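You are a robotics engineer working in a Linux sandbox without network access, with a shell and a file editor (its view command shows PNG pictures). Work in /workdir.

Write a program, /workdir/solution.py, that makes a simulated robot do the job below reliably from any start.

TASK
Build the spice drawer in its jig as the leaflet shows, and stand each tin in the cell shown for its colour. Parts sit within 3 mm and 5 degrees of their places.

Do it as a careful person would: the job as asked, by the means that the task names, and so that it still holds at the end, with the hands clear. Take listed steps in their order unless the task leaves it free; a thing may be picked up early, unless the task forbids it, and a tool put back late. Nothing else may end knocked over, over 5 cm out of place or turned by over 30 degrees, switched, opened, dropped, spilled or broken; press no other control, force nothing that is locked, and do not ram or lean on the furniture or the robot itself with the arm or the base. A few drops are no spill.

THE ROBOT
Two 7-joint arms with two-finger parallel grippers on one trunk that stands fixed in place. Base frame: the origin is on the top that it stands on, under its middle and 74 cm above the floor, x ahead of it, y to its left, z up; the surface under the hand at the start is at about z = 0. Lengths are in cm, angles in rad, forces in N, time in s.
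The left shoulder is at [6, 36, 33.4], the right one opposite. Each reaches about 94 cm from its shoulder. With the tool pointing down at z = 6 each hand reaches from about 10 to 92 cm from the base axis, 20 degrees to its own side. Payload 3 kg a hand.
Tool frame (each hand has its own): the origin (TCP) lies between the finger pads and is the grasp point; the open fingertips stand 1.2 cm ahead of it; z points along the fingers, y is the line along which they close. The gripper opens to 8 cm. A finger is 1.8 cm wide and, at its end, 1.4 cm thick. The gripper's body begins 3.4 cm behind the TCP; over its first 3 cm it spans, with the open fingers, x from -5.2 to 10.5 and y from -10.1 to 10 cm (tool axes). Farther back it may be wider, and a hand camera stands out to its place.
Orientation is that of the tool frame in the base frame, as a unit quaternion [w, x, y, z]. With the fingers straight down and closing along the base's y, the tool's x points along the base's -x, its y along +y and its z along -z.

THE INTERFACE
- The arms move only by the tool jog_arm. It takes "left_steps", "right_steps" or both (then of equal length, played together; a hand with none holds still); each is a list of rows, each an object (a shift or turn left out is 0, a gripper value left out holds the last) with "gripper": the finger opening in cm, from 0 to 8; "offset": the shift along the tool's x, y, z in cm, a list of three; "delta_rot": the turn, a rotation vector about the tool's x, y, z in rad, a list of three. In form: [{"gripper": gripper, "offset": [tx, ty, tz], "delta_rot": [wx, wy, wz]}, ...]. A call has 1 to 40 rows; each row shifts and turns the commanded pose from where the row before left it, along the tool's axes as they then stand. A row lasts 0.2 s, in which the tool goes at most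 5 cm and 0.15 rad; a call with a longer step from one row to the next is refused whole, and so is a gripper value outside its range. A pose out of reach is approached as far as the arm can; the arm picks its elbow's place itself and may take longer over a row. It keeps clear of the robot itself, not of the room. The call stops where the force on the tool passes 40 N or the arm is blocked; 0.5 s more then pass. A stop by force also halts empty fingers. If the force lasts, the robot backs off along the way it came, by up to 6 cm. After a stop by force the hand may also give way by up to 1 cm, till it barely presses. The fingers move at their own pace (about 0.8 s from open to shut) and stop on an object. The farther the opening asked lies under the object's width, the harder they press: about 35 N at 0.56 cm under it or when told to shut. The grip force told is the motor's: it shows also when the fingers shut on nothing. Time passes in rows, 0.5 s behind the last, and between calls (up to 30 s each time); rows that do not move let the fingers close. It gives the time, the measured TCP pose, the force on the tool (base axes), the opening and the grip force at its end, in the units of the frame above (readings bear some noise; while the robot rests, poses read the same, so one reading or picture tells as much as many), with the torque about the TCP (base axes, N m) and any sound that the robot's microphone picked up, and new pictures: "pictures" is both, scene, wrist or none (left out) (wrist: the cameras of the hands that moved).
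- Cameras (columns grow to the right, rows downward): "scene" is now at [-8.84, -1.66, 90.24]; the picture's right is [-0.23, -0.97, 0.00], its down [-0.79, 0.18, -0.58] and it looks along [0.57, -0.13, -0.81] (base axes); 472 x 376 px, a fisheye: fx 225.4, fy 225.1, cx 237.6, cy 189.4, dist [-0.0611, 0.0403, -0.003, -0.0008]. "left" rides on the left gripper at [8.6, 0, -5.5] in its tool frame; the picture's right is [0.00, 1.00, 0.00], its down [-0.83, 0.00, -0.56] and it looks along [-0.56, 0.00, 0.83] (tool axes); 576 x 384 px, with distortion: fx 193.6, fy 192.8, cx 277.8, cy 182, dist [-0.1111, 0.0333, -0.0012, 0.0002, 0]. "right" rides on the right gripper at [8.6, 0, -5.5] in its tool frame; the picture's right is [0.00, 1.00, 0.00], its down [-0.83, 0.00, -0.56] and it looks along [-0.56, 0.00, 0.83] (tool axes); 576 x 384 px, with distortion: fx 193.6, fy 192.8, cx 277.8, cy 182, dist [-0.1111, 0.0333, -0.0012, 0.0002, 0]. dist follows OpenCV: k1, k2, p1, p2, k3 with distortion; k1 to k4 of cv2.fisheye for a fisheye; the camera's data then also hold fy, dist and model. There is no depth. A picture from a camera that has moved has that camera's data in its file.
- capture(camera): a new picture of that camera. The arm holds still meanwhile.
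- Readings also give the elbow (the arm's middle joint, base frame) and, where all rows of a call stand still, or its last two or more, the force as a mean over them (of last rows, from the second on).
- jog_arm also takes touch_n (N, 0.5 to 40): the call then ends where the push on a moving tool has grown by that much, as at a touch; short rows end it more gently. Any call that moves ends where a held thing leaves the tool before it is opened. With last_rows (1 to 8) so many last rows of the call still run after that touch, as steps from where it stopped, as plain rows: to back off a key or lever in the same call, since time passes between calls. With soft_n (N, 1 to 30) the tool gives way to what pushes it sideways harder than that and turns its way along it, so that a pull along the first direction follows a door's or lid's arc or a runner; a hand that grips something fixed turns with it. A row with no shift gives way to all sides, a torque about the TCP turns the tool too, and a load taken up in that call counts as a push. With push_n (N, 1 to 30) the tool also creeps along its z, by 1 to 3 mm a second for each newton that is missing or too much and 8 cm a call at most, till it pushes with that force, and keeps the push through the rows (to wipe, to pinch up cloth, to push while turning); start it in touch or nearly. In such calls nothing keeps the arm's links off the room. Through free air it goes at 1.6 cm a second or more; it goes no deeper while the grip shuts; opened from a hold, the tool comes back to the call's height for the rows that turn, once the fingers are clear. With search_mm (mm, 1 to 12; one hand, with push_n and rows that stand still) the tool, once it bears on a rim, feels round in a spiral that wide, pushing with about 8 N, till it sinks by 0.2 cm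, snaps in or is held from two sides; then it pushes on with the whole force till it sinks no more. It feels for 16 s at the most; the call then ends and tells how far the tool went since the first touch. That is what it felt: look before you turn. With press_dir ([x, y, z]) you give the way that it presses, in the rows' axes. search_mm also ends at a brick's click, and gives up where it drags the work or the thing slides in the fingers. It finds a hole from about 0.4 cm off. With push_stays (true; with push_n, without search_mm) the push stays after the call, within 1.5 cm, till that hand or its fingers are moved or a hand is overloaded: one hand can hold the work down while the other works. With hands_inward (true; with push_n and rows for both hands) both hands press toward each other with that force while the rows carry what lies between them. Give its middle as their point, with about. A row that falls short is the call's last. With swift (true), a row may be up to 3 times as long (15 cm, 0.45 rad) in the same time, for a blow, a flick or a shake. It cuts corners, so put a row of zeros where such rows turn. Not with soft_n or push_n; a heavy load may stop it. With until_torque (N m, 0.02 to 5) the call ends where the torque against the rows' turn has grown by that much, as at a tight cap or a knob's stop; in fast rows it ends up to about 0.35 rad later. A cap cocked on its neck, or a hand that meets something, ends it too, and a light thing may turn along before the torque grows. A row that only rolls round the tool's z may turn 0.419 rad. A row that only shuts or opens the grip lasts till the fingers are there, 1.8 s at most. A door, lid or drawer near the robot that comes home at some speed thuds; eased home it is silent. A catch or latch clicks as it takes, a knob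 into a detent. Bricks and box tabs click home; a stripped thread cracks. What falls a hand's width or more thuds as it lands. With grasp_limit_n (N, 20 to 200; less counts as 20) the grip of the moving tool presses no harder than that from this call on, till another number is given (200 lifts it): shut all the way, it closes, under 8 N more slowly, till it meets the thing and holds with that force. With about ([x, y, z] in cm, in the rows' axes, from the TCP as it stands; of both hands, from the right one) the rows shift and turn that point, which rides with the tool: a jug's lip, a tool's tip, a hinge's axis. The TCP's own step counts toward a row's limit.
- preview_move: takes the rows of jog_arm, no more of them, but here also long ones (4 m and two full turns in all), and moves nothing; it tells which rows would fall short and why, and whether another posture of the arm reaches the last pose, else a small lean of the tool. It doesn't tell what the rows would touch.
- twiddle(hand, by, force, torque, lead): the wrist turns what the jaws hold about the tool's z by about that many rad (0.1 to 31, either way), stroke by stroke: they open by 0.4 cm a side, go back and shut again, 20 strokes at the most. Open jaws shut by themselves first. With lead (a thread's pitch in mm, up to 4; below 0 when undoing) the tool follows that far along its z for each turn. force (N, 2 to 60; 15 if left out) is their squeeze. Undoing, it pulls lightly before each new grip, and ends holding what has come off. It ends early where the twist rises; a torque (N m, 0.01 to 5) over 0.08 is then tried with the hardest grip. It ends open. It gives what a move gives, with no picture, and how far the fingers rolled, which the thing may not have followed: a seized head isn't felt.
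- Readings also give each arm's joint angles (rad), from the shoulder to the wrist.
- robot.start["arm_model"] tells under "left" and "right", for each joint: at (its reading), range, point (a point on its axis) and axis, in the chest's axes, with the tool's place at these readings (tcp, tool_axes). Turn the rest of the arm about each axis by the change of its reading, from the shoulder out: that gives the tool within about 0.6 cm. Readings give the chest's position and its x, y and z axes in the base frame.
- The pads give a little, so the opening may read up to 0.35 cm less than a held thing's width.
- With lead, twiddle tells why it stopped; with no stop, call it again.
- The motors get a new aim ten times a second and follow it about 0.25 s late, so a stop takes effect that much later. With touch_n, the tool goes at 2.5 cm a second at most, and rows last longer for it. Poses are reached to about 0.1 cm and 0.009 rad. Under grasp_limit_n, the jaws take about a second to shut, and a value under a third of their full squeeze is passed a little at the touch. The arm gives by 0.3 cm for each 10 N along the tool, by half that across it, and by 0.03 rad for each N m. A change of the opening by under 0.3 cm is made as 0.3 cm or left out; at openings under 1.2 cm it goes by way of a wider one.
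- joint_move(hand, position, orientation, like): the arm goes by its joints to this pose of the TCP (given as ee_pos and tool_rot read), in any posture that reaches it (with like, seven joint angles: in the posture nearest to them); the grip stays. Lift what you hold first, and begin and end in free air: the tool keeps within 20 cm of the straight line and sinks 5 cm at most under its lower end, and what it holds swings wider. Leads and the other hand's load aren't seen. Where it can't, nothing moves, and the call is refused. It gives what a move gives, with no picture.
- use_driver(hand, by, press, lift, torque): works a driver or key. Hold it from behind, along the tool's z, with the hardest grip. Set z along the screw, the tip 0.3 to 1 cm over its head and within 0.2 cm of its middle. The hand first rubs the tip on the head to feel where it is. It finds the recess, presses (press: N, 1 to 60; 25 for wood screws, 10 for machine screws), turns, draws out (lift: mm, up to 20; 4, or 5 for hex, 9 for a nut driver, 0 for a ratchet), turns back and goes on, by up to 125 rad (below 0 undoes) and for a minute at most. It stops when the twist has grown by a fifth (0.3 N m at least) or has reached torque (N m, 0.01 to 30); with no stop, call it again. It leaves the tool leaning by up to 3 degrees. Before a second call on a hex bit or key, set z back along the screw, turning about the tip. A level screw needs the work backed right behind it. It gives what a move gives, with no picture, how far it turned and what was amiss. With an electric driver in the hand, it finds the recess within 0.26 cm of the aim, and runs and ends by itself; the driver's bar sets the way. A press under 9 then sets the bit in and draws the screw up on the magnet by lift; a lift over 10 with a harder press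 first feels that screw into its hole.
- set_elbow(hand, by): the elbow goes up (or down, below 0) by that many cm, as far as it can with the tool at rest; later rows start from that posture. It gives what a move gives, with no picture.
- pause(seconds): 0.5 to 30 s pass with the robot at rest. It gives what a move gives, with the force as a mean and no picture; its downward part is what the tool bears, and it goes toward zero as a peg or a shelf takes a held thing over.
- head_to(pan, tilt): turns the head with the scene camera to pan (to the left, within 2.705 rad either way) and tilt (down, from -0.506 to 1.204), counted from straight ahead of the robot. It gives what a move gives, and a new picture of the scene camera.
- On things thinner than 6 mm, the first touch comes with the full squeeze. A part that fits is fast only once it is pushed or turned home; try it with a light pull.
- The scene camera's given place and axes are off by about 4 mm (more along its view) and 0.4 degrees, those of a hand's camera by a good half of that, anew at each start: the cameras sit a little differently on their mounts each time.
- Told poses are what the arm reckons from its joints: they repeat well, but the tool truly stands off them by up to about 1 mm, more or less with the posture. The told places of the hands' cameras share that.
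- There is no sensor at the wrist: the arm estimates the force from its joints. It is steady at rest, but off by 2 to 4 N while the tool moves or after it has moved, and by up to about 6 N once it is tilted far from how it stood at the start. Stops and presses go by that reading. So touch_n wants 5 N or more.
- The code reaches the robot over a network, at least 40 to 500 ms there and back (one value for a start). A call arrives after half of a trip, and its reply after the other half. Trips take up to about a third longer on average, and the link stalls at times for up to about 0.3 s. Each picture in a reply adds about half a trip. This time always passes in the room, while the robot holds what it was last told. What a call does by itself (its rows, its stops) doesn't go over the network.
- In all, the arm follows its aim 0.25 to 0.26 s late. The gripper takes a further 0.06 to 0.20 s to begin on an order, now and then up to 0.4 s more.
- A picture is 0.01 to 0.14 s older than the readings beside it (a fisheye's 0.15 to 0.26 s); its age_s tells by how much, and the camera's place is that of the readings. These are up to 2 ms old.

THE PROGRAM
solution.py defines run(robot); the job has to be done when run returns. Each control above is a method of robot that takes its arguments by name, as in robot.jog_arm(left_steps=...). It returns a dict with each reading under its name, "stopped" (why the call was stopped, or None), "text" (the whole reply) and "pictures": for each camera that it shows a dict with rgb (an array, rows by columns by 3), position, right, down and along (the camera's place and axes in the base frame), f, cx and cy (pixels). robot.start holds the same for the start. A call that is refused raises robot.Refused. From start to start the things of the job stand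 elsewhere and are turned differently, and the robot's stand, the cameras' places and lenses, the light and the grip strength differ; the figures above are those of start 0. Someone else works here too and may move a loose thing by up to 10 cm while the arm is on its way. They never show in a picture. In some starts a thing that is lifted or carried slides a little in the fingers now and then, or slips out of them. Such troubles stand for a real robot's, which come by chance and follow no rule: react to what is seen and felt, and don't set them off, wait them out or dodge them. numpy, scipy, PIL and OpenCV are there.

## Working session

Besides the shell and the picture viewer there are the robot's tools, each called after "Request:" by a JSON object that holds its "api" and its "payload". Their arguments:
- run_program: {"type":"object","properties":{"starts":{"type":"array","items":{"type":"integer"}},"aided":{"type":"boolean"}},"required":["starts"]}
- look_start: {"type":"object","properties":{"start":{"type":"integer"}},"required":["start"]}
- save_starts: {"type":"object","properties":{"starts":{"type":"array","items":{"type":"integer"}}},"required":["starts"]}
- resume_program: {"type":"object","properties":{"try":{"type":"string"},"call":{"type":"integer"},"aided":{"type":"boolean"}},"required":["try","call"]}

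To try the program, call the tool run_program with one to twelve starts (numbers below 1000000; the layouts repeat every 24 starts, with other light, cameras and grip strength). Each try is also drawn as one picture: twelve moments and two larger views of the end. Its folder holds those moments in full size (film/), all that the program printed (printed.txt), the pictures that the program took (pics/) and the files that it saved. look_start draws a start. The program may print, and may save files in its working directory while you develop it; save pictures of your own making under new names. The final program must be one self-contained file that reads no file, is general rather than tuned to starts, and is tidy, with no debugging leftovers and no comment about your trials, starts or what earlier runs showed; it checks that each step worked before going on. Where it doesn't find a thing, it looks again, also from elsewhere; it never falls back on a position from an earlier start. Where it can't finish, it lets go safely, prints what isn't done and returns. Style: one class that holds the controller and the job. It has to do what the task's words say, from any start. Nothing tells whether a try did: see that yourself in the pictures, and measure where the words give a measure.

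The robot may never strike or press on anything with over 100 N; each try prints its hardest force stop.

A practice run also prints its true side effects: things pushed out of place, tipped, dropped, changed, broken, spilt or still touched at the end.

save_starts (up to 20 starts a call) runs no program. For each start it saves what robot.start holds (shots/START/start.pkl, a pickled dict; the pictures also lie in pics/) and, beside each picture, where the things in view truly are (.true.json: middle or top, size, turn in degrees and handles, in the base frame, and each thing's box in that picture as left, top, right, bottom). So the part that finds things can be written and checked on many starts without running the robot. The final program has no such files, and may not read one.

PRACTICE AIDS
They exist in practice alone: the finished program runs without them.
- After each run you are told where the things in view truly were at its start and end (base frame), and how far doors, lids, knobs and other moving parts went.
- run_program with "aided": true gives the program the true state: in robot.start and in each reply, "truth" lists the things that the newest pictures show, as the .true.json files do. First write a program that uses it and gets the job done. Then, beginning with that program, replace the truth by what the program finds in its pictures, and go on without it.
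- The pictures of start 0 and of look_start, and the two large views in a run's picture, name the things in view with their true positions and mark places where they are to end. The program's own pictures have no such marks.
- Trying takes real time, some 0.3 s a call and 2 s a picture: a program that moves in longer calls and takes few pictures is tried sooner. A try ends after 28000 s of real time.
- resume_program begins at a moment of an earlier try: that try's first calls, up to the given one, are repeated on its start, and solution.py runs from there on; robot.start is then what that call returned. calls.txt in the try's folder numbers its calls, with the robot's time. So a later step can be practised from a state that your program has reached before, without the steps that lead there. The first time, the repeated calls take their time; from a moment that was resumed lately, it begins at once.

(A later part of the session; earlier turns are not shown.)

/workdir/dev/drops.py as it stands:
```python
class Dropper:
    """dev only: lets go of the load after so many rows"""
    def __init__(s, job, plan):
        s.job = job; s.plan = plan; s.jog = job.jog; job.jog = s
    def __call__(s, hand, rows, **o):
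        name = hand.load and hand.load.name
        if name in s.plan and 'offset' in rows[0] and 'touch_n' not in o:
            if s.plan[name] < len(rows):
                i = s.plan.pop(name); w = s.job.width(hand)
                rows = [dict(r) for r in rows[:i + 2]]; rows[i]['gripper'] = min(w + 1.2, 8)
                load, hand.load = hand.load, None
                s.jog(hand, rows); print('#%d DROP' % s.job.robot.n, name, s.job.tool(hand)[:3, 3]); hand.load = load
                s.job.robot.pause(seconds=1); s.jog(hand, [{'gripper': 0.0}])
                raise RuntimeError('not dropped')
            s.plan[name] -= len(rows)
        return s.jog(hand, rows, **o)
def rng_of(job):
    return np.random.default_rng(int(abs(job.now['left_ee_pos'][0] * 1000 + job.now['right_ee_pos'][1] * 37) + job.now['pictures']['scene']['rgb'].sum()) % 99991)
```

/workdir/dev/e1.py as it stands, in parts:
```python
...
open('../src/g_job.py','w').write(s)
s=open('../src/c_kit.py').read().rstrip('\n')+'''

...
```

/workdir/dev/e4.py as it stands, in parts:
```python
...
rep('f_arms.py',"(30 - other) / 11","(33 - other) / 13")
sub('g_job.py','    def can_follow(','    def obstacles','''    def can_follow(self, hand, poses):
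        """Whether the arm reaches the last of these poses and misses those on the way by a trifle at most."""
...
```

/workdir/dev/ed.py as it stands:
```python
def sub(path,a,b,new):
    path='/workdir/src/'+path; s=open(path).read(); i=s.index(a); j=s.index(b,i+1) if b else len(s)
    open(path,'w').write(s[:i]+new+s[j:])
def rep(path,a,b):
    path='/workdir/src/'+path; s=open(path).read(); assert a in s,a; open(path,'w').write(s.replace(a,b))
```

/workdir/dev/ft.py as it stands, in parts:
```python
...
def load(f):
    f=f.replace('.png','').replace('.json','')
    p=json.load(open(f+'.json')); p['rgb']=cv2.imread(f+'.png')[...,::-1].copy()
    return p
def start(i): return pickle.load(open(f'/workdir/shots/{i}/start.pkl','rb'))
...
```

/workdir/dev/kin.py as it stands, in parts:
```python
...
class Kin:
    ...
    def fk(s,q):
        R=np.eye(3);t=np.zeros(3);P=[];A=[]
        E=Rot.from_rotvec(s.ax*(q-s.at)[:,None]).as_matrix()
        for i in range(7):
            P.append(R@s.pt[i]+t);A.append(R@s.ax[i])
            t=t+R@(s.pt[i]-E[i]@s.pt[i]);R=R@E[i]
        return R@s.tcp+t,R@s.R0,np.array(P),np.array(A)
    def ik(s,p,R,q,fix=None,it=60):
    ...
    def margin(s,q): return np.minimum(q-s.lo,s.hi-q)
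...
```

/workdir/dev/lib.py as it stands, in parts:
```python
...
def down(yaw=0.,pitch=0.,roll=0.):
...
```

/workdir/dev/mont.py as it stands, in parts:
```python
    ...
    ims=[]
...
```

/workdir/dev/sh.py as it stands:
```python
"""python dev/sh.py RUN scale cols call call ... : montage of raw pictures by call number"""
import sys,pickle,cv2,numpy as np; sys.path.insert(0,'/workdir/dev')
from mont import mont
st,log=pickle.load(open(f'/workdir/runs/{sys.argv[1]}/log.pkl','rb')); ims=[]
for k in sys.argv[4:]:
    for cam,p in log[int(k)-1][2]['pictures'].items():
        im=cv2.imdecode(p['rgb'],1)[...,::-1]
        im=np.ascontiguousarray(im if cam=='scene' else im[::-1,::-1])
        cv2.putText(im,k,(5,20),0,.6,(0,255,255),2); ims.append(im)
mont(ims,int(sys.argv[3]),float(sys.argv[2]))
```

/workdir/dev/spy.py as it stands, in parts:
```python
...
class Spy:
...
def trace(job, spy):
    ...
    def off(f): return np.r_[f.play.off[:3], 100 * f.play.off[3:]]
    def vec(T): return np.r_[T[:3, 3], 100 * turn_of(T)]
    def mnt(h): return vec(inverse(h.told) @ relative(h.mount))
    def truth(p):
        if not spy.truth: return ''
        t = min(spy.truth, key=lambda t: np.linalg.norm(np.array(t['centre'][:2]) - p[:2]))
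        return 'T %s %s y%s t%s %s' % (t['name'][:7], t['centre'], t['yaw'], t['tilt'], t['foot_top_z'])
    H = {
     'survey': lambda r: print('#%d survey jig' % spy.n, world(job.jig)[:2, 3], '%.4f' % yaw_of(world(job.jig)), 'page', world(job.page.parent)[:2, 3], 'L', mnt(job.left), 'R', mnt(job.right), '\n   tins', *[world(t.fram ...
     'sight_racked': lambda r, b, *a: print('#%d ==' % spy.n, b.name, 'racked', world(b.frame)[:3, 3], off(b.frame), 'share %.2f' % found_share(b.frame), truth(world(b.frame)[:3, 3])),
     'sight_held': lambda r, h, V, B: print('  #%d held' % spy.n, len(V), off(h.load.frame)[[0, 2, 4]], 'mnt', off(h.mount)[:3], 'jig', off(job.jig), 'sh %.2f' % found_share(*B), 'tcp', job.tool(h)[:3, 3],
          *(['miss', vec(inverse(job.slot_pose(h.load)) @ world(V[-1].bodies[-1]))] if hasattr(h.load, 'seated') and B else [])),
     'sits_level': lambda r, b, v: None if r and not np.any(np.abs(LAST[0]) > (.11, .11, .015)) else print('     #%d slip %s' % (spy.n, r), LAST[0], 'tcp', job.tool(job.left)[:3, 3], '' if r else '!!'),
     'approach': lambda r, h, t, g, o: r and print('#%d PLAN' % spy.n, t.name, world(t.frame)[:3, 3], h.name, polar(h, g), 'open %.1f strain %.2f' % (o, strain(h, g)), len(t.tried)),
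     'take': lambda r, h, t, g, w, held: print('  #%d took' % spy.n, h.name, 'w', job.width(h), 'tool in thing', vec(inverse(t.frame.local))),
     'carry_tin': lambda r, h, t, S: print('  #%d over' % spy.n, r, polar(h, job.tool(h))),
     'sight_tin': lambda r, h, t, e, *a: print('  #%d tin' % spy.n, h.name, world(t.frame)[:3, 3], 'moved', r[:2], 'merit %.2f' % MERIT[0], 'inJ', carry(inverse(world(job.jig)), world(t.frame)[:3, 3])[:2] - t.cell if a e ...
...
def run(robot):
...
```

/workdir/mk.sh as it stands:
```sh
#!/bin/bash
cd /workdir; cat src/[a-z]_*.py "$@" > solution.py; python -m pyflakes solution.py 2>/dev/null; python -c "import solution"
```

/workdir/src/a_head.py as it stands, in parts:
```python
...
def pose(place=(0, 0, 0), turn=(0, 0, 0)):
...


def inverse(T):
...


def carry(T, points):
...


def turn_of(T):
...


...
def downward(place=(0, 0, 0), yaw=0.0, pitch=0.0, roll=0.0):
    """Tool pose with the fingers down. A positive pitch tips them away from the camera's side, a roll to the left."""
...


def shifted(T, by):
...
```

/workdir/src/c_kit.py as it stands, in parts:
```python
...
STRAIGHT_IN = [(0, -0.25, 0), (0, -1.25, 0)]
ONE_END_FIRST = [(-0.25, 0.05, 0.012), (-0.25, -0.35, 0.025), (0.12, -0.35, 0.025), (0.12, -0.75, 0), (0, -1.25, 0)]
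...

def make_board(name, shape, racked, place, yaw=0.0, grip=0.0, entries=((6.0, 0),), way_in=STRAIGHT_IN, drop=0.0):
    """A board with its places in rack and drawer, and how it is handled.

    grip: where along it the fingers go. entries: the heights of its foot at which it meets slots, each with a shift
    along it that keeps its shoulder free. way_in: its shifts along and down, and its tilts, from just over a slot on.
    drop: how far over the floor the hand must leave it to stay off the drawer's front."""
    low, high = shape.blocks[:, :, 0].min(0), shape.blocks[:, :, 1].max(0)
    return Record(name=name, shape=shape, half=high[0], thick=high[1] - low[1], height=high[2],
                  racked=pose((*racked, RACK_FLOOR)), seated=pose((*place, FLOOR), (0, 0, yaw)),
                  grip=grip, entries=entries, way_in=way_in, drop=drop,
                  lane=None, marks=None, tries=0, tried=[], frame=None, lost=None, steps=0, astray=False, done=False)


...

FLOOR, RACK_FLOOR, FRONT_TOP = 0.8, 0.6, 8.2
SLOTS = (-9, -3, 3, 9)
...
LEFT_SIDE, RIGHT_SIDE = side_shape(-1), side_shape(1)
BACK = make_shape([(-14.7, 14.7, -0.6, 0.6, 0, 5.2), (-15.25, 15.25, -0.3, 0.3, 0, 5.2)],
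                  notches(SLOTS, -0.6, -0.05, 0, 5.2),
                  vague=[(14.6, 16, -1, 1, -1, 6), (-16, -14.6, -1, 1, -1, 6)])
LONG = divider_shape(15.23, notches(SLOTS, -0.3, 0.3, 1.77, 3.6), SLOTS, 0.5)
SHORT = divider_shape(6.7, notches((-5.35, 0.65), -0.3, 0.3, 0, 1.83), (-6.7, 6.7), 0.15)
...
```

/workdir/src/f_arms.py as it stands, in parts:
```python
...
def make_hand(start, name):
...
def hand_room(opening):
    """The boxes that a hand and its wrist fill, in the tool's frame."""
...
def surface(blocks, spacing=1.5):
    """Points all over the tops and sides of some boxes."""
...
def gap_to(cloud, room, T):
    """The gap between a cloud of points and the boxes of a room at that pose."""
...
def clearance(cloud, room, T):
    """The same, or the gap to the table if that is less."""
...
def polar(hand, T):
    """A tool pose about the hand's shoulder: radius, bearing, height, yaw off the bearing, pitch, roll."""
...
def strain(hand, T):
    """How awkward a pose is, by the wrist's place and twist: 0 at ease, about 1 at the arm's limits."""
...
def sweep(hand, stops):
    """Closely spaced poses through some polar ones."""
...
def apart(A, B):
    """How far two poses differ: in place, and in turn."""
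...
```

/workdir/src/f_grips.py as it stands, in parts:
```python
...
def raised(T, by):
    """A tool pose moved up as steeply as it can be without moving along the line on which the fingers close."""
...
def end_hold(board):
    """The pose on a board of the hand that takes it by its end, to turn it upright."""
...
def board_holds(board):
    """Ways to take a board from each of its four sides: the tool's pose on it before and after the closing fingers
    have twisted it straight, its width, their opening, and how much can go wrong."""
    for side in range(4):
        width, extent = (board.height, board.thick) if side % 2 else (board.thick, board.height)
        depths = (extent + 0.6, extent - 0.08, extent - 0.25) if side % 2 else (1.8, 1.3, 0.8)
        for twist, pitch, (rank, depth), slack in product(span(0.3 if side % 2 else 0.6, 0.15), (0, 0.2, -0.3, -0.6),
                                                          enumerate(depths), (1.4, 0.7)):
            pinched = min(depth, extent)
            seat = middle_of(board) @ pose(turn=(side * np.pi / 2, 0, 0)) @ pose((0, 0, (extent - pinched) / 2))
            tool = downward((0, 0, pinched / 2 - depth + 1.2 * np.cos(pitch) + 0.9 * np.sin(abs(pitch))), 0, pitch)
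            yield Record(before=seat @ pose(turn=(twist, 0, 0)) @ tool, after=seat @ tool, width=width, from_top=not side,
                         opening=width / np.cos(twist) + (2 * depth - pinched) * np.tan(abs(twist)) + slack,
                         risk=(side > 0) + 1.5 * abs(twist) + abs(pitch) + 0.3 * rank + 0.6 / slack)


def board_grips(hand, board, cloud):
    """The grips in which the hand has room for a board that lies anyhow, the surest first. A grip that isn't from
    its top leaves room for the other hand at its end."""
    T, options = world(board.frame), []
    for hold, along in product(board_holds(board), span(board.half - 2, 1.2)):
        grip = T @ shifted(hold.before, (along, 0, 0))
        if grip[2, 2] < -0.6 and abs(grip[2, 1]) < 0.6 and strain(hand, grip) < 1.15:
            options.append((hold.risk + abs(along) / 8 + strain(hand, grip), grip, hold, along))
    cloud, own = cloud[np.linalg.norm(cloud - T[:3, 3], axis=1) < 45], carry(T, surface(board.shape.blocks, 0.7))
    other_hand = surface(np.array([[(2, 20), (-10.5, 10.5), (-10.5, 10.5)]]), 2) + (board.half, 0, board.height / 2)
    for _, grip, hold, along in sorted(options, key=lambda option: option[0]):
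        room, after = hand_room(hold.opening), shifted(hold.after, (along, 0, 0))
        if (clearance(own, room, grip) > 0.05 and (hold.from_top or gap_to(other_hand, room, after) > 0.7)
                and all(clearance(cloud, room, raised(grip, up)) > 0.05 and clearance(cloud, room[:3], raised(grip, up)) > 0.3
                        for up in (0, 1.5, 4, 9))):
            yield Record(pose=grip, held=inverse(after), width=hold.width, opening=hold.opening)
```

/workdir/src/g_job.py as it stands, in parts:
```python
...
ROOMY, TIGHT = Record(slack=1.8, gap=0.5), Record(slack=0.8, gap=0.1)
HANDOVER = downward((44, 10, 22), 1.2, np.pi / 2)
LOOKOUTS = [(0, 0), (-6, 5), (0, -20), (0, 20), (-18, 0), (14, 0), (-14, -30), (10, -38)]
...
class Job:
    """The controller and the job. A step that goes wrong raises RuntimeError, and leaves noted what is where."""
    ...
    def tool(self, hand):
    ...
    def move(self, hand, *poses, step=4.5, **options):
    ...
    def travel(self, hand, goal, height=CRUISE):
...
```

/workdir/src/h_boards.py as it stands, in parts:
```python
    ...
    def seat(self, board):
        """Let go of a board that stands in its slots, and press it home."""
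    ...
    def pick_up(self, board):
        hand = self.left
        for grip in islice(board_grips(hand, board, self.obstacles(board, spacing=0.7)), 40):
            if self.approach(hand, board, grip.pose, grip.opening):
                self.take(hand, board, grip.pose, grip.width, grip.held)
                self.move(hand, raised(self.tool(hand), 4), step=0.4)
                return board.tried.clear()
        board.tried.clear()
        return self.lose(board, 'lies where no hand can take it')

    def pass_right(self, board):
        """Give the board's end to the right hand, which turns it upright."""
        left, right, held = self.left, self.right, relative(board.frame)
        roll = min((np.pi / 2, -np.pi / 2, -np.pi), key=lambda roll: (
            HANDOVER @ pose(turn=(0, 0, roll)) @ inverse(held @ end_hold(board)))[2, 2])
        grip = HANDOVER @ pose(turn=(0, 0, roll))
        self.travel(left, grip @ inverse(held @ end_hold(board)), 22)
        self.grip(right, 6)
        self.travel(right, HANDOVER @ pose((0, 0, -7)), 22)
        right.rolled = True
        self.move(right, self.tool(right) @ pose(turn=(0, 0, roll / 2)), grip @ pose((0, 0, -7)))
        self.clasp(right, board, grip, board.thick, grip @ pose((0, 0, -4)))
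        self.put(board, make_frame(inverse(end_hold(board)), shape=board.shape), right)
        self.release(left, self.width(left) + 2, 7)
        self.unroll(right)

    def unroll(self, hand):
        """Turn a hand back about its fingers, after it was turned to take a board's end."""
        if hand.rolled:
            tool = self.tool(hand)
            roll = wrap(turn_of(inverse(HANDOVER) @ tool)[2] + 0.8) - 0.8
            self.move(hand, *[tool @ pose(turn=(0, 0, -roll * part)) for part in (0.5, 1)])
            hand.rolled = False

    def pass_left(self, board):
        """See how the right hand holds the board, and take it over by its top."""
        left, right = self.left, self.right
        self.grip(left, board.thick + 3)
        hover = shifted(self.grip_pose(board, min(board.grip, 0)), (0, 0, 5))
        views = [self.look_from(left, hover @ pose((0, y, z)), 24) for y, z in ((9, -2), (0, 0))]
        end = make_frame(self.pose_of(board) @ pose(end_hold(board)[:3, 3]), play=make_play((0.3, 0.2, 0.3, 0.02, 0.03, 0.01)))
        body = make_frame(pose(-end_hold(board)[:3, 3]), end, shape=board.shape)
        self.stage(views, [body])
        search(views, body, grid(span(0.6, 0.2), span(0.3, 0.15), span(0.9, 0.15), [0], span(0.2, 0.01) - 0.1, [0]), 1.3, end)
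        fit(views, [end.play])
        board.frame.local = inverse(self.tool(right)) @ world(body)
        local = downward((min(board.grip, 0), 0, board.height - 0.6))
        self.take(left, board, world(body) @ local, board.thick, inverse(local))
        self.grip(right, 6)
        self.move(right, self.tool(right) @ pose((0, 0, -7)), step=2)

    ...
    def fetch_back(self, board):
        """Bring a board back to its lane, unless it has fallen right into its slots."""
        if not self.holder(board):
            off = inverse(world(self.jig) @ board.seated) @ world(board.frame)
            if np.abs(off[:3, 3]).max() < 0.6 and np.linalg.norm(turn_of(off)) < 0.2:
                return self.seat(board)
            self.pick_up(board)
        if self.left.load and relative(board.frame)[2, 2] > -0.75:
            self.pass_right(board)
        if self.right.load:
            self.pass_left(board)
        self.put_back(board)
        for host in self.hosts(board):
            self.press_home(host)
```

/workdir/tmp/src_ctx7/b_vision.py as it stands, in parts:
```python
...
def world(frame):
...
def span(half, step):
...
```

```bash
cd /workdir; python - <<'E'
import pickle
st,log=pickle.load(open('runs/026_start26/log.pkl','rb'))
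for k in (239,240,241): print(log[k-1][1] if k==240 else '', log[k-1][2]['text'][:330].replace('\n',' '), log[k-1][2]['right_joint angles'], log[k-1][2]['left_joint angles'],log[k-1][2]['right_elbow'],log[k-1][2]['left_elbow'],'\n')
print([t for t in log[240][2].get('truth',[]) if 'long' in t['name']])
E
python dev/sh.py 026_start44 1 2 113 116 119 122
```

```text
 time_s: 403.6 left_ee_pos: [46.37, 16.17, 23.02] left_tool_rot: [0.001, 0.824, 0.566, 0.002] left_wrist_force: [2.6, 1.6, 0.8] left_torque: [-0.35, 0.41, 0.21] left_width: 3.47 left_grasp_force: 42.2 left_joint angles: [0.271, -0.145, 0.188, 2.524, 0.035, 0.756, -1.506] left_elbow: [8.89, 33.61, 65.81] right_ee_pos: [41.48, 3.43 [2.131, 0.651, -1.33, 2.698, 2.857, 1.517, -3.639] [0.271, -0.145, 0.188, 2.524, 0.035, 0.756, -1.506] [1.79, -14.2, 57.29] [8.89, 33.61, 65.81] 

{'right_steps': [{'offset': [0.01, 0.03, 1.01], 'delta_rot': [0.002, 0.003, -0.132]}, {'offset': [0.01, 0.03, 1.01], 'delta_rot': [0.002, 0.003, -0.133]}, {'offset': [-0.01, 0.03, 1.02], 'delta_rot': [0.002, 0.003, -0.132]}]} time_s: 404.4 left_ee_pos: [46.38, 16.16, 23.02] left_tool_rot: [0.001, 0.824, 0.566, 0.002] left_wrist_force: [2.6, 1.6, 0.7] left_torque: [-0.35, 0.42, 0.19] left_width: 3.47 left_grasp_force: 41.8 left_joint angles: [0.271, -0.145, 0.188, 2.524, 0.035, 0.757, -1.506] left_elbow: [8.89, 33.61, 65.81] right_ee_pos: [41.63, 3.47 [2.14, 0.661, -1.339, 2.695, 2.855, 1.508, -3.656] [0.271, -0.145, 0.188, 2.524, 0.035, 0.757, -1.506] [1.51, -14.11, 57.18] [8.89, 33.61, 65.81] 

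 time_s: 405.4 left_ee_pos: [46.38, 16.16, 23.02] left_tool_rot: [0.001, 0.824, 0.566, 0.002] left_wrist_force: [2.6, 1.4, 0.8] left_torque: [-0.31, 0.41, 0.21] left_width: 3.47 left_grasp_force: 42.0 left_joint angles: [0.271, -0.145, 0.188, 2.524, 0.035, 0.757, -1.506] left_elbow: [8.89, 33.61, 65.81] right_ee_pos: [41.94, 3.88 [2.142, 0.693, -1.34, 2.679, 2.855, 1.508, -3.644] [0.271, -0.145, 0.188, 2.524, 0.035, 0.757, -1.506] [1.1, -13.5, 56.5] [8.89, 33.61, 65.81] 

[{'name': 'long divider', 'centre': [48.9, 23.0, 22.0], 'size': [30.5, 0.6, 3.6], 'yaw': 69.0, 'tilt': 90, 'foot_top_z': [21.6, 22.3]}, {'name': 'long divider', 'centre': [37.5, 43.3, 2.4], 'size': [30.5, 0.6, 3.6], 'yaw': 0.0, 'tilt': 0, 'foot_top_z': [0.6, 4.2]}]
```

View /workdir/tmp/m.png

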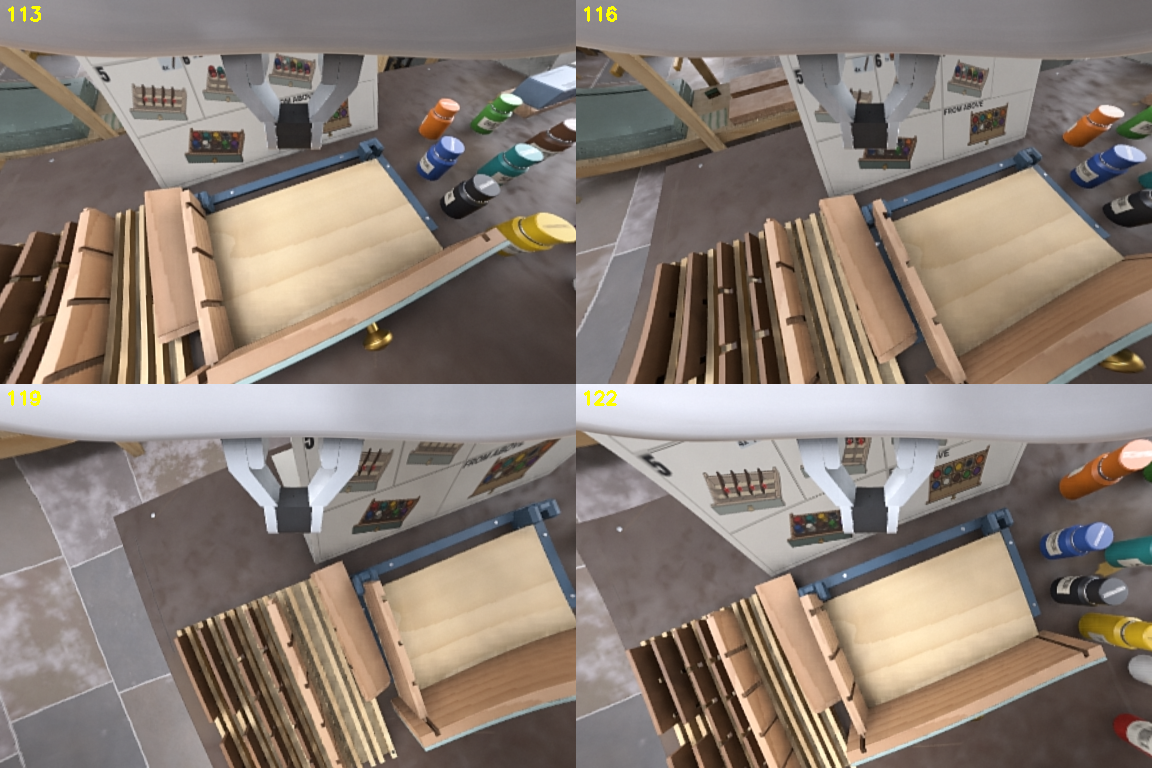

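```bash
cd /workdir; cat dev/kin.py | cut -c1-160; cat dev/rp.py
```

```text
import sys; sys.path.insert(0,'/workdir/dev')
from lib import *
class Kin:
    def __init__(s,m,chest=(0,0,33.4)):
        s.at=np.array(m['at']); s.lo,s.hi=np.array(m['range']).T
        s.pt=np.array(m['point'])+chest; s.ax=np.array(m['axis']); s.ax/=np.linalg.norm(s.ax,axis=1,keepdims=True)
        s.tcp=np.array(m['tcp'])+chest; s.R0=Rot.from_matrix(np.array(m['tool_axes']).T).as_matrix()
    def fk(s,q):
        R=np.eye(3);t=np.zeros(3);P=[];A=[]
        E=Rot.from_rotvec(s.ax*(q-s.at)[:,None]).as_matrix()
        for i in range(7):
            P.append(R@s.pt[i]+t);A.append(R@s.ax[i])
            t=t+R@(s.pt[i]-E[i]@s.pt[i]);R=R@E[i]
        return R@s.tcp+t,R@s.R0,np.array(P),np.array(A)
    def ik(s,p,R,q,fix=None,it=60):
        q=np.array(q,float)
        for _ in range(it):
            p1,R1,P,A=s.fk(q)
            e=np.r_[(p-p1)/30,Rot.from_matrix(R@R1.T).as_rotvec()]
            if np.abs(e).max()<1e-4: return q
            J=np.r_[np.cross(A,p1-P).T/30,A.T]
            if fix is not None: J[:,fix]=0
            dq=J.T@np.linalg.solve(J@J.T+1e-4*np.eye(6),e)
            q+=dq*min(1,0.4/np.abs(dq).max())
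        return None
    def margin(s,q): return np.minimum(q-s.lo,s.hi-q)
if __name__=='__main__':
    d=pickle.load(open('/workdir/shots/0/start.pkl','rb'))
    K=Kin(d['arm_model']['left'])
    np.set_printoptions(precision=2,suppress=True,linewidth=150)
    print(K.fk(np.array([-1.107,-1.005,1.672,3.032,1.573,0.962,-2.525]))[:2])
    rng=np.random.default_rng(0)
    for p,R in [([26.3,37,3.4],down()),([26.3,37,12],down()),([31.3,37,3.4],down()),([31.3,37,12],down()),([26.3,37,3.4],down(0,-15)),([26.3,37,12],down(0,-15))
        S=[]
        for k in range(150):
            q=K.ik(np.array(p),R,rng.uniform(K.lo,K.hi))
            if q is None: continue
            q=(q-(K.lo+K.hi)/2+np.pi)%(2*np.pi)-np.pi+(K.lo+K.hi)/2
            if K.margin(q).min()>0.0: S.append((K.margin(q).min(),q))
        S.sort(key=lambda x:-x[0])
        print(p,len(S))
        for m,q in S[::max(1,len(S)//8)]: print('   ',round(m,2),q,K.fk(q)[2][3],K.fk(q)[2][4])
"""offline replay: python -i rp.py RUN [stop_call]; replies are matched by order and kind"""
exec(open('/workdir/dev/ft.py').read())
exec(compile(open('/workdir/dev/spy.py').read(),'spy.py','exec'))
class Done(BaseException): pass
class Tape:
    class Refused(Exception): pass
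    def __init__(s,run,stop=10**9):
        s.start,s.log=pickle.load(open(f'/workdir/runs/{run}/log.pkl','rb')); s.k=0; s.stop=stop
    def __getattr__(s,name):
        def call(**kw):
            if s.k>=min(len(s.log),s.stop): raise Done()
            n,_,r=s.log[s.k]
            if n!=name:
                print('DIVERGED at',s.k+1,n,name); raise Done()
            s.k+=1
            if isinstance(r,str): raise s.Refused(r)
            for p in r.get('pictures',{}).values():
                if p['rgb'].ndim<3: p['rgb']=cv2.imdecode(p['rgb'],1)
            return r
        return call
FITS=[]
_fit=fit
def fit(views,plays,*a,**k):
    _fit(views,plays,*a,**k)
    if SNAP: FITS.append((SPY.n,[overlay(v,SNAP[0]) for v in views[-2:]]) if SPY.n>=SNAP[1] else (SPY.n,[]))
SNAP=None
def replay(name,stop=10**9,snap=None):
    global SPY,SNAP
    SNAP=snap; FITS.clear(); SPY=Spy(Tape(name,stop))
    try: run(SPY)
    except Done: pass
    return JOB
if sys.argv[0].endswith('rp.py'):
    replay(sys.argv[1],int(sys.argv[2]) if len(sys.argv)>2 else 10**9)
```

```bash
cd /workdir/dev; export OMP_NUM_THREADS=1; cat > r1.py <<'E'
from kin import Kin
exec(open('/workdir/dev/ft.py').read())
np.set_printoptions(precision=2,suppress=True,linewidth=170)
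d=pickle.load(open('/workdir/shots/0/start.pkl','rb')); K=Kin(d['arm_model']['right']); hand=make_hand(d,'right')
def track(q,poses):
    worst=9
    for T in poses:
        q=K.ik(T[:3,3],T[:3,:3],q)
        if q is None: return None,-1
        worst=min(worst,K.margin(q).min())
    return q,worst
park=downward((30,-62,35),-.5); q0,_=track(np.array([0.63,0.051,0.086,2.025,-0.005,1.066,0.717]),sweep(hand,[polar(hand,downward((48.5,.85,32.5))),polar(hand,park)]))
for x,y,z,yaw,p in [(44,10,22,1.2,1.57),(44,0,22,1.57,1.57),(44,-6,24,1.57,1.57),(46,0,26,1.7,1.57),(46,6,24,1.57,1.57),(44,4,24,1.9,1.57),(42,0,28,1.9,1.57),(46,0,28,1.57,1.3),(46,5,28,1.57,1.2),(48,10,28,1.3,1.1)]:
    H=downward((x,y,z),yaw,p)
    q,w=track(q0,sweep(hand,[polar(hand,park),polar(hand,H@pose((0,0,-7)))]))
    q2,w2=track(q,[H@pose((0,0,-s)) for s in (5,3,0)])
    print((x,y,z,yaw,p),q,'%.2f'%w,q2,'elbow',K.fk(q2)[2][3],'roll range',np.array([K.lo[6],K.hi[6]])-q2[6])
E
python r1.py
```

```text
(44, 10, 22, 1.2, 1.57) [ 2.72 -1.18 -2.17  2.58 -0.72 -1.08 -0.82] -0.50 [ 2.87 -1.25 -2.13  2.38 -0.62 -1.02 -0.83] elbow [ 38.07 -37.64  39.37] roll range [-2.82  2.9 ]
(44, 0, 22, 1.57, 1.57) [ 1.79 -1.79 -1.96  2.68 -0.57  0.21 -1.45] -0.06 [ 2.07 -1.79 -1.93  2.59 -0.58  0.02 -1.4 ] elbow [ 27.15 -58.97  23.83] roll range [-2.24  3.48]
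(44, -6, 24, 1.57, 1.57) [ 1.57 -1.74 -1.91  2.74 -0.46  0.38 -1.49] -0.02 [ 1.84 -1.75 -1.9   2.69 -0.49  0.16 -1.45] elbow [ 21.67 -63.47  25.26] roll range [-2.2   3.53]
(46, 0, 26, 1.7, 1.57) [ 1.86 -1.75 -1.78  2.56 -0.35  0.42 -1.49] -0.02 [ 2.08 -1.75 -1.77  2.51 -0.37  0.24 -1.46] elbow [ 28.02 -59.04  26.27] roll range [-2.19  3.54]
(46, 6, 24, 1.57, 1.57) [ 2.05 -1.78 -1.87  2.57 -0.57  0.07 -1.36] -0.05 [ 2.3  -1.76 -1.84  2.45 -0.56 -0.07 -1.33] elbow [ 32.36 -53.49  25.29] roll range [-2.31  3.41]
(44, 4, 24, 1.9, 1.57) [ 2.03 -1.75 -1.77  2.4  -0.26  0.59 -1.57] -0.02 [ 2.21 -1.76 -1.77  2.39 -0.28  0.43 -1.56] elbow [ 30.79 -55.9   25.91] roll range [-2.09  3.63]
(42, 0, 28, 1.9, 1.57) [ 1.88 -1.7  -1.71  2.52 -0.22  0.64 -1.53] 0.03 [ 2.06 -1.7  -1.71  2.53 -0.24  0.45 -1.52] elbow [ 27.91 -59.66  28.23] roll range [-2.13  3.59]
(46, 0, 28, 1.57, 1.3) [ 1.87 -1.34 -1.59  2.68 -0.25  0.18 -1.28] 0.20 [ 2.13 -1.31 -1.66  2.6  -0.24  0.   -1.27] elbow [ 29.22 -57.74  40.82] roll range [-2.38  3.35]
(46, 5, 28, 1.57, 1.2) [ 2.05 -1.16 -1.54  2.62 -0.14  0.09 -1.23] 0.27 [ 2.31 -1.14 -1.65  2.51 -0.12 -0.06 -1.23] elbow [ 31.68 -51.89  45.84] roll range [-2.42  3.31]
(48, 10, 28, 1.3, 1.1) [ 2.29 -0.8  -1.56  2.59 -0.02 -0.29 -0.93] 0.29 [ 2.62 -0.83 -1.78  2.42  0.01 -0.36 -0.95] elbow [ 31.27 -41.28  53.4 ] roll range [-2.69  3.03]
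```

```bash
cd /workdir; cat > dev/x2.py <<'E'
def script(job):
    R = job.right; job.park(job.left)
    for x, y, z, yaw, p in [(44,0,22,1.57,1.57),(48,0,24,1.57,1.57),(44,4,24,1.9,1.57),(48,-4,26,1.8,1.57),(50,6,26,1.7,1.57),(46,0,28,1.57,1.2),(48,10,28,1.3,1.1)]:
        H = downward((x, y, z), yaw, p)
        try:
            job.park(R); job.travel(R, H @ pose((0, 0, -7)), 22)
            q0 = np.array(job.now['right_joint angles']); job.move(R, H)
            print((x, y, z, yaw, p), q0, np.array(job.now['right_joint angles']), np.array(apart(job.tool(R), H)), job.now['right_elbow'])
            job.move(R, H @ pose((0, 0, -7)))
        except RuntimeError as e: print((x, y, z, yaw, p), e)
E
./mk.sh dev/spy.py dev/x2.py
```

```text
(no output)
```

Request:
{"api": "run_program", "payload": {"starts": [26]}}

```text
start 26: the program ran to its end; ended at 104 s after 46 calls; force stops 0; side effects: none; picture: runs/027_start26/film.png
truly, at the start (base frame, cm): drawer side middle [37.1, 28.5, 3.2], turned 0.0 degrees; drawer side middle [37.1, 32.2, 3.2], turned 0.0 degrees; drawer back middle [37.5, 35.9, 3.2], turned 0.0 degrees; long divider middle [37.5, 39.6, 2.4], turned 0.0 degrees; long divider middle [37.5, 43.3, 2.4], turned 0.0 degrees; short divider middle [29.0, 47.0, 2.4], turned 0.0 degrees; short divider middle [29.0, 50.7, 2.4], turned 0.0 degrees; short divider middle [45.9, 47.0, 2.4], turned 0.0 degrees; short divider middle [45.9, 50.7, 2.4], turned 0.0 degrees; paprika tin middle [28.0, -36.8, 3.5], turned -134.0 degrees; sage tin middle [59.5, -24.5, 3.5], turned -97.0 degrees; turmeric tin middle [18.9, -12.3, 3.5], turned -73.0 degrees; pepper tin middle [20.2, -4.7, 3.5], turned -21.0 degrees; mace tin middle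 [42.9, -44.6, 3.5], turned -119.0 degrees; juniper tin middle [40.0, -19.8, 3.5], turned 16.0 degrees; salt tin middle [20.0, 12.7, 3.5], turned 116.0 degrees
truly, at the end (base frame, cm): drawer side middle [37.1, 28.5, 3.2], turned 0.0 degrees; drawer side middle [37.1, 32.2, 3.2], turned 0.0 degrees; drawer back middle [37.5, 35.9, 3.2], turned 0.0 degrees; long divider middle [37.5, 39.6, 2.4], turned 0.0 degrees; long divider middle [37.5, 43.3, 2.4], turned 0.0 degrees; short divider middle [29.0, 47.0, 2.4], turned 0.0 degrees; short divider middle [29.0, 50.7, 2.4], turned 0.0 degrees; short divider middle [45.9, 47.0, 2.4], turned 0.0 degrees; short divider middle [45.9, 50.7, 2.4], turned 0.0 degrees; paprika tin middle [28.0, -36.8, 3.5], turned -134.0 degrees; sage tin middle [59.5, -24.5, 3.5], turned -97.0 degrees; turmeric tin middle [18.9, -12.3, 3.5], turned -73.0 degrees; pepper tin middle [20.2, -4.7, 3.5], turned -21.0 degrees; mace tin middle [42.9, -44.6, 3.5], turned -119.0 degrees; juniper tin middle [40.0, -19.8, 3.5], turned 16.0 degrees; salt tin middle [20.0, 12.7, 3.5], turned 116.0 degrees
END|0|0|cpu 0|
```

```bash
cd /workdir; cat runs/027_start26/trace.txt | cut -c1-220
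```

```text
(44, 0, 22, 1.57, 1.57) [ 1.81 -1.73 -1.92  2.69 -0.34  0.18 -1.62] [ 2.08 -1.72 -1.85  2.62 -0.12 -0.01 -1.77] [0.07 0.  ] [27.89, -59.2, 26.28]
(48, 0, 24, 1.57, 1.57) [ 1.88 -1.67 -1.8   2.6  -0.1   0.22 -1.73] [ 2.12 -1.68 -1.76  2.52 -0.01  0.06 -1.78] [0.02 0.01] [29.11, -58.51, 28.29]
(44, 4, 24, 1.9, 1.57) [ 2.07 -1.52 -1.75  2.41  0.16  0.58 -1.87] [ 2.25 -1.52 -1.74  2.39  0.25  0.43 -1.94] [0.06 0.01] [32.21, -55.4, 33.49]
(48, -4, 26, 1.8, 1.57) [ 1.86 -1.47 -1.72  2.43  0.17  0.68 -1.84] [ 2.02 -1.51 -1.71  2.44  0.18  0.5  -1.85] [0.05 0.  ] [27.2, -60.91, 34.21]
(50, 6, 26, 1.7, 1.57) [ 2.13 -1.58 -1.7   2.38  0.15  0.34 -1.83] [ 2.33 -1.59 -1.68  2.31  0.23  0.2  -1.89] [0.05 0.  ] [33.7, -53.21, 31.98]
(46, 0, 28, 1.57, 1.2) [ 1.85 -1.04 -1.4   2.65  0.46  0.23 -1.71] [ 2.13 -1.09 -1.51  2.58  0.47  0.04 -1.74] [0.02 0.  ] [27.8, -55.11, 48.59]
(48, 10, 28, 1.3, 1.1) [ 2.32 -0.91 -1.44  2.55  0.6  -0.31 -1.51] [ 2.61 -0.97 -1.63  2.38  0.54 -0.39 -1.51] [0.09 0.  ] [32.81, -42.29, 50.91]
```

```bash
cd /workdir/dev; python - <<'E'
from ed import *
rep('g_job.py','HANDOVER = downward((44, 10, 22), 1.2, np.pi / 2)','HANDOVER = downward((46, 5, 27), 1.9, np.pi / 2)')
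rep('h_boards.py','(np.pi / 2, -np.pi / 2, -np.pi)','(np.pi / 2, -np.pi / 2, np.pi)')
rep('h_boards.py','[2] + 0.8) - 0.8','[2] - 0.8) + 0.8')
rep('h_boards.py','inverse(held @ end_hold(board)), 22)','inverse(held @ end_hold(board)), 27)')
rep('h_boards.py','HANDOVER @ pose((0, 0, -7)), 22)','HANDOVER @ pose((0, 0, -7)), 27)')
rep('h_boards.py','hover @ pose((0, y, z)), 24)','hover @ pose((0, y, z)), 27)')
sub('c_kit.py','def make_board(','FLOOR, RACK_FLOOR','''def make_board(name, shape, racked, place, yaw=0.0, grip=0.0, entries=((6.0, 0),), way_in=STRAIGHT_IN, drop=0.0, twin=None):
    """A board with its places in rack and drawer, and how it is handled.

    grip: where along it the fingers go. entries: the heights of its foot at which it meets slots, each with a shift
    along it that keeps its shoulder free. way_in: its shifts along and down, and its tilts, from just over a slot on.
    drop: how far over the floor the hand must leave it to stay off the drawer's front. twin: an axis about which it
    may be turned round."""
    low, high = shape.blocks[:, :, 0].min(0), shape.blocks[:, :, 1].max(0)
    middle = pose((0, 0, high[2] / 2))
    twins = [pose()] + ([middle @ pose(turn=np.pi * np.array(twin)) @ inverse(middle)] if twin else [])
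    return Record(name=name, shape=shape, half=high[0], thick=high[1] - low[1], height=high[2], twins=twins,
                  racked=pose((*racked, RACK_FLOOR)), seated=pose((*place, FLOOR), (0, 0, yaw)),
                  grip=grip, entries=entries, way_in=way_in, drop=drop,
                  lane=None, marks=None, tries=0, tried=[], frame=None, lost=None, steps=0, astray=False, done=False)


def make_boards():
    """The boards in the order of the leaflet."""
    side = dict(grip=-1.0, entries=((FRONT_TOP, 0.25), (3.7, -0.02)))
    across, short = dict(yaw=-np.pi / 2, way_in=ONE_END_FIRST), dict(grip=2.15, entries=((6.0, -0.1), (2.6, 0)))
    return [make_board('left side', LEFT_SIDE, (7.1, 21.5), (9.6, 15.3), **side),
            make_board('right side', RIGHT_SIDE, (7.1, 25.2), (9.6, -15.3), **side),
            make_board('back', BACK, (7.5, 28.9), (17.6, 0), twin=(0, 1, 0), **across),
            make_board('rear long divider', LONG, (7.5, 32.6), (11.3, 0), twin=(0, 0, 1), **across),
            make_board('front long divider', LONG, (7.5, 36.3), (5.3, 0), twin=(0, 0, 1), drop=1.3, **across)] + [
        make_board(f'short divider {k + 1}', SHORT, racked, (10.65, 6 * k - 9), **short)
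        for k, racked in enumerate([(15.9, 40), (15.9, 43.7), (-1, 40), (-1, 43.7)])]


''')
sub('f_grips.py','def board_grips',None,'''def board_grips(hand, board, T, cloud):
    """The grips in which the hand has room for a board that lies as T, the surest first. The fingertips may just
    touch down. A grip that isn't from the board's top leaves room for the other hand at its end."""
    options = []
    for twin, hold in product(board.twins, board_holds(board)):
        grip = T @ twin @ hold.before
        if grip[2, 2] < -0.6 and abs(grip[2, 1]) < 0.6:
            for along in span(board.half - 1.8, 1.2):
                moved = shifted(grip, along * (T @ twin)[:3, 0])
                options.append((hold.risk + abs(along) / 8, strain(hand, moved), moved, hold, along))
    cloud, own = cloud[np.linalg.norm(cloud - T[:3, 3], axis=1) < 45], carry(T, surface(board.shape.blocks, 0.7))
    other_hand = surface(np.array([[(2, 20), (-10.5, 10.5), (-10.5, 10.5)]]), 2) + (board.half, 0, board.height / 2)
    for _, strained, grip, hold, along in sorted(options, key=lambda option: option[0] + option[1]):
        room, after = hand_room(hold.opening), shifted(hold.after, (along, 0, 0))
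        if (strained < 1.15 and all(clearance(cloud, room, raised(grip, up)) > 0.1 for up in (0.2, 1.5, 4, 9))
                and clearance(cloud, room[:3], grip) > 0.25 and gap_to(own, room, grip) > 0.05
                and (hold.from_top or gap_to(other_hand, room, after) > 0.7)):
            yield Record(pose=grip, held=inverse(after), width=hold.width, opening=hold.opening)
''')
rep('f_grips.py','span(0.3 if side % 2 else 0.6, 0.15)','span(0.45 if side % 2 else 0.9, 0.15)')
rep('f_grips.py','1.5 * abs(twist) +','abs(twist) + 2 * twist ** 2 +')
rep('h_boards.py','board_grips(hand, board, self.obst','board_grips(hand, board, world(board.frame), self.obst')
sub('h_boards.py','            off = inverse(world(self.jig) @ board.seated)','            self.pick_up','''            offs = [inverse(world(self.jig) @ board.seated) @ world(board.frame) @ twin for twin in board.twins]
            if any(np.abs(off[:3, 3]).max() < 0.6 and np.linalg.norm(turn_of(off)) < 0.2 for off in offs):
                return self.seat(board)
''')
E
sed -i "s/'survey': lambda r:/'survey': lambda r, a:/" spy.py
cat > chaos.py <<'E'
def script(job):
    rng = rng_of(job); plan = {}
    for k in (rng.choice([0, 1, 2, 2]), rng.choice([3, 4]), rng.choice([5, 6, 7, 8])):
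        plan[job.boards[k].name] = int(rng.integers(4, {0: 12, 1: 18, 2: 25, 3: 25, 4: 25}.get(k, 19)))
    for k in rng.permutation(10)[:2]: plan[job.tins[k].name] = int(rng.integers(1, 18))
    print(plan); Dropper(job, plan); globals()['MOST_STEPS'] = 9; Job.run(job)
E
cat > tv.sh <<'E'
#!/bin/bash
# tv.sh RUN from to : trace without the routine lines
awk -v a=${2:-0} -v b=${3:-99999} '{ if (match($0,/#[0-9]+/)) n=substr($0,RSTART+1,RLENGTH-1)+0; if (n>=a && n<=b) print }' /workdir/runs/$1/trace.txt | grep -v " held \|STOP.*changed by\|ENTER\|INSERT.*True\| seated \|^ *tins" | sed 's/  */ /g; s/\[ /[/g; s/ \]/]/g; s/ divider//; s/tin for cell /tin/' | cut -c1-${4:-190}
E
chmod +x tv.sh; cd ..; ./mk.sh dev/spy.py dev/drops.py dev/chaos.py
```

```text
(no output)
```

Request:
{"api": "run_program", "payload": {"starts": [26,31], "aided": true}}

```text
start 26: the program ran to its end; ended at 1200 s after 755 calls; force stops 8, the hardest at 56 N; side effects: none; picture: runs/028_start26/film.png
truly, at the start (base frame, cm): drawer side middle [37.1, 28.5, 3.2], turned 0.0 degrees; drawer side middle [37.1, 32.2, 3.2], turned 0.0 degrees; drawer back middle [37.5, 35.9, 3.2], turned 0.0 degrees; long divider middle [37.5, 39.6, 2.4], turned 0.0 degrees; long divider middle [37.5, 43.3, 2.4], turned 0.0 degrees; short divider middle [29.0, 47.0, 2.4], turned 0.0 degrees; short divider middle [29.0, 50.7, 2.4], turned 0.0 degrees; short divider middle [45.9, 47.0, 2.4], turned 0.0 degrees; short divider middle [45.9, 50.7, 2.4], turned 0.0 degrees; paprika tin middle [28.0, -36.8, 3.5], turned -134.0 degrees; sage tin middle [59.5, -24.5, 3.5], turned -97.0 degrees; turmeric tin middle [18.9, -12.3, 3.5], turned -73.0 degrees; pepper tin middle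 [20.2, -4.7, 3.5], turned -21.0 degrees; mace tin middle [42.9, -44.6, 3.5], turned -119.0 degrees; juniper tin middle [40.0, -19.8, 3.5], turned 16.0 degrees; salt tin middle [20.0, 12.7, 3.5], turned 116.0 degrees
truly, at the end (base frame, cm): drawer side middle [39.5, 22.2, 3.4], turned 0.0 degrees; drawer side middle [39.6, -8.4, 3.4], turned 0.0 degrees; drawer back middle [47.5, 6.9, 3.4], turned -90.0 degrees; long divider middle [41.2, 6.9, 2.6], turned -90.0 degrees; long divider middle [35.2, 6.9, 2.6], turned -90.0 degrees; short divider middle [40.6, 9.9, 2.6], turned 0.0 degrees; short divider middle [40.6, 15.9, 2.6], turned 0.0 degrees; short divider middle [40.7, -2.1, 2.6], turned 0.0 degrees; short divider middle [40.6, 3.9, 2.6], turned 0.0 degrees; paprika tin middle [44.1, 18.8, 4.3], turned 47.0 degrees; sage tin middle [57.4, -27.4, 2.3], turned -101.0 degrees; turmeric tin middle [18.9, -12.3, 3.5], turned -73.0 degrees; pepper tin middle [20.2, -4.7, 3.5], turned -21.0 degrees; mace tin middle [42.9, -44.6, 3.5], turned -119.0 degrees; juniper tin middle [40.0, -19.8, 3.5], turned 16.0 degrees; salt tin middle [20.0, 12.7, 3.5], turned 116.0 degrees
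END|9|1|cpu 151||#144 back has slipped out of the fing|#248 rear long has slipped out of the|#408 short 2 has slipped out of the f|#538 short 3 does not go into its slo|#661 tin 2 has slipped out of the fin|#683 right arm was stopped on its way|#705 right arm was stopped on its way|#708 right arm was stopped on its way|#730 right arm was stopped on its way|#733 right arm was stopped on its way|#745 right arm was stopped on its way|#749 right hand does not get to its g

start 31: the program ran to its end; ended at 2595 s after 1632 calls; force stops 10, the hardest at 42 N; side effects: none; picture: runs/028_start31/film.png
truly, at the start (base frame, cm): drawer side middle [37.1, 48.5, 3.2], turned 0.0 degrees; drawer side middle [37.1, 52.2, 3.2], turned 0.0 degrees; drawer back middle [37.5, 55.9, 3.2], turned 0.0 degrees; long divider middle [37.5, 59.6, 2.4], turned 0.0 degrees; long divider middle [37.5, 63.3, 2.4], turned 0.0 degrees; short divider middle [29.0, 67.0, 2.4], turned 0.0 degrees; short divider middle [29.0, 70.7, 2.4], turned 0.0 degrees; short divider middle [45.9, 67.0, 2.4], turned 0.0 degrees; short divider middle [45.9, 70.7, 2.4], turned 0.0 degrees; paprika tin middle [5.3, 13.3, 3.5], turned 154.0 degrees; sage tin middle [15.9, 20.1, 3.5], turned -121.0 degrees; turmeric tin middle [40.0, 3.4, 3.5], turned -106.0 degrees; pepper tin middle [30.7, -3.5, 3.5], turned -117.0 degrees; mace tin middle [39.3, -9.5, 3.5], turned -112.0 degrees; juniper tin middle [46.9, -22.4, 3.5], turned -55.0 degrees; salt tin middle [25.1, -21.3, 3.5], turned 122.0 degrees
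truly, at the end (base frame, cm): drawer side middle [39.5, 42.3, 3.4], turned 0.0 degrees; drawer side middle [39.5, 11.7, 3.4], turned 0.0 degrees; drawer back middle [47.5, 27.0, 3.4], turned -90.0 degrees; long divider middle [41.1, 27.0, 2.6], turned -90.0 degrees; long divider middle [35.1, 27.1, 2.6], turned -90.0 degrees; short divider middle [40.6, 30.0, 2.6], turned -1.0 degrees; short divider middle [40.6, 36.0, 2.6], turned -1.0 degrees; short divider middle [40.6, 18.0, 2.6], turned 0.0 degrees; short divider middle [40.6, 24.0, 2.6], turned 0.0 degrees; paprika tin middle [44.2, 39.0, 4.3], turned 133.0 degrees; sage tin middle [44.2, 32.9, 4.3], turned -77.0 degrees; turmeric tin middle [44.1, 27.1, 4.3], turned -75.0 degrees; pepper tin middle [44.1, 21.1, 4.3], turned -77.0 degrees; mace tin middle [44.2, 15.1, 4.3], turned -92.0 degrees; juniper tin middle [38.0, 39.1, 4.3], turned 6.0 degrees; salt tin middle [38.3, 33.0, 4.3], turned 143.0 degrees
END|9|7|cpu 732||#125 back has slipped out of the fing|#245 back does not go into its slots|#335 front long has slipped out of th|#466 short 2 has slipped out of the f|#645 tin 2 is not where it stood|#650 right hand does not get to its g|#801 tin 8 has slipped out of the fin|#883 left hand does not get to its go|#997 left arm was stopped on its way|#1110 left arm was stopped on its way|#1223 left arm was stopped on its way|#1226 left arm was stopped on its way
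```

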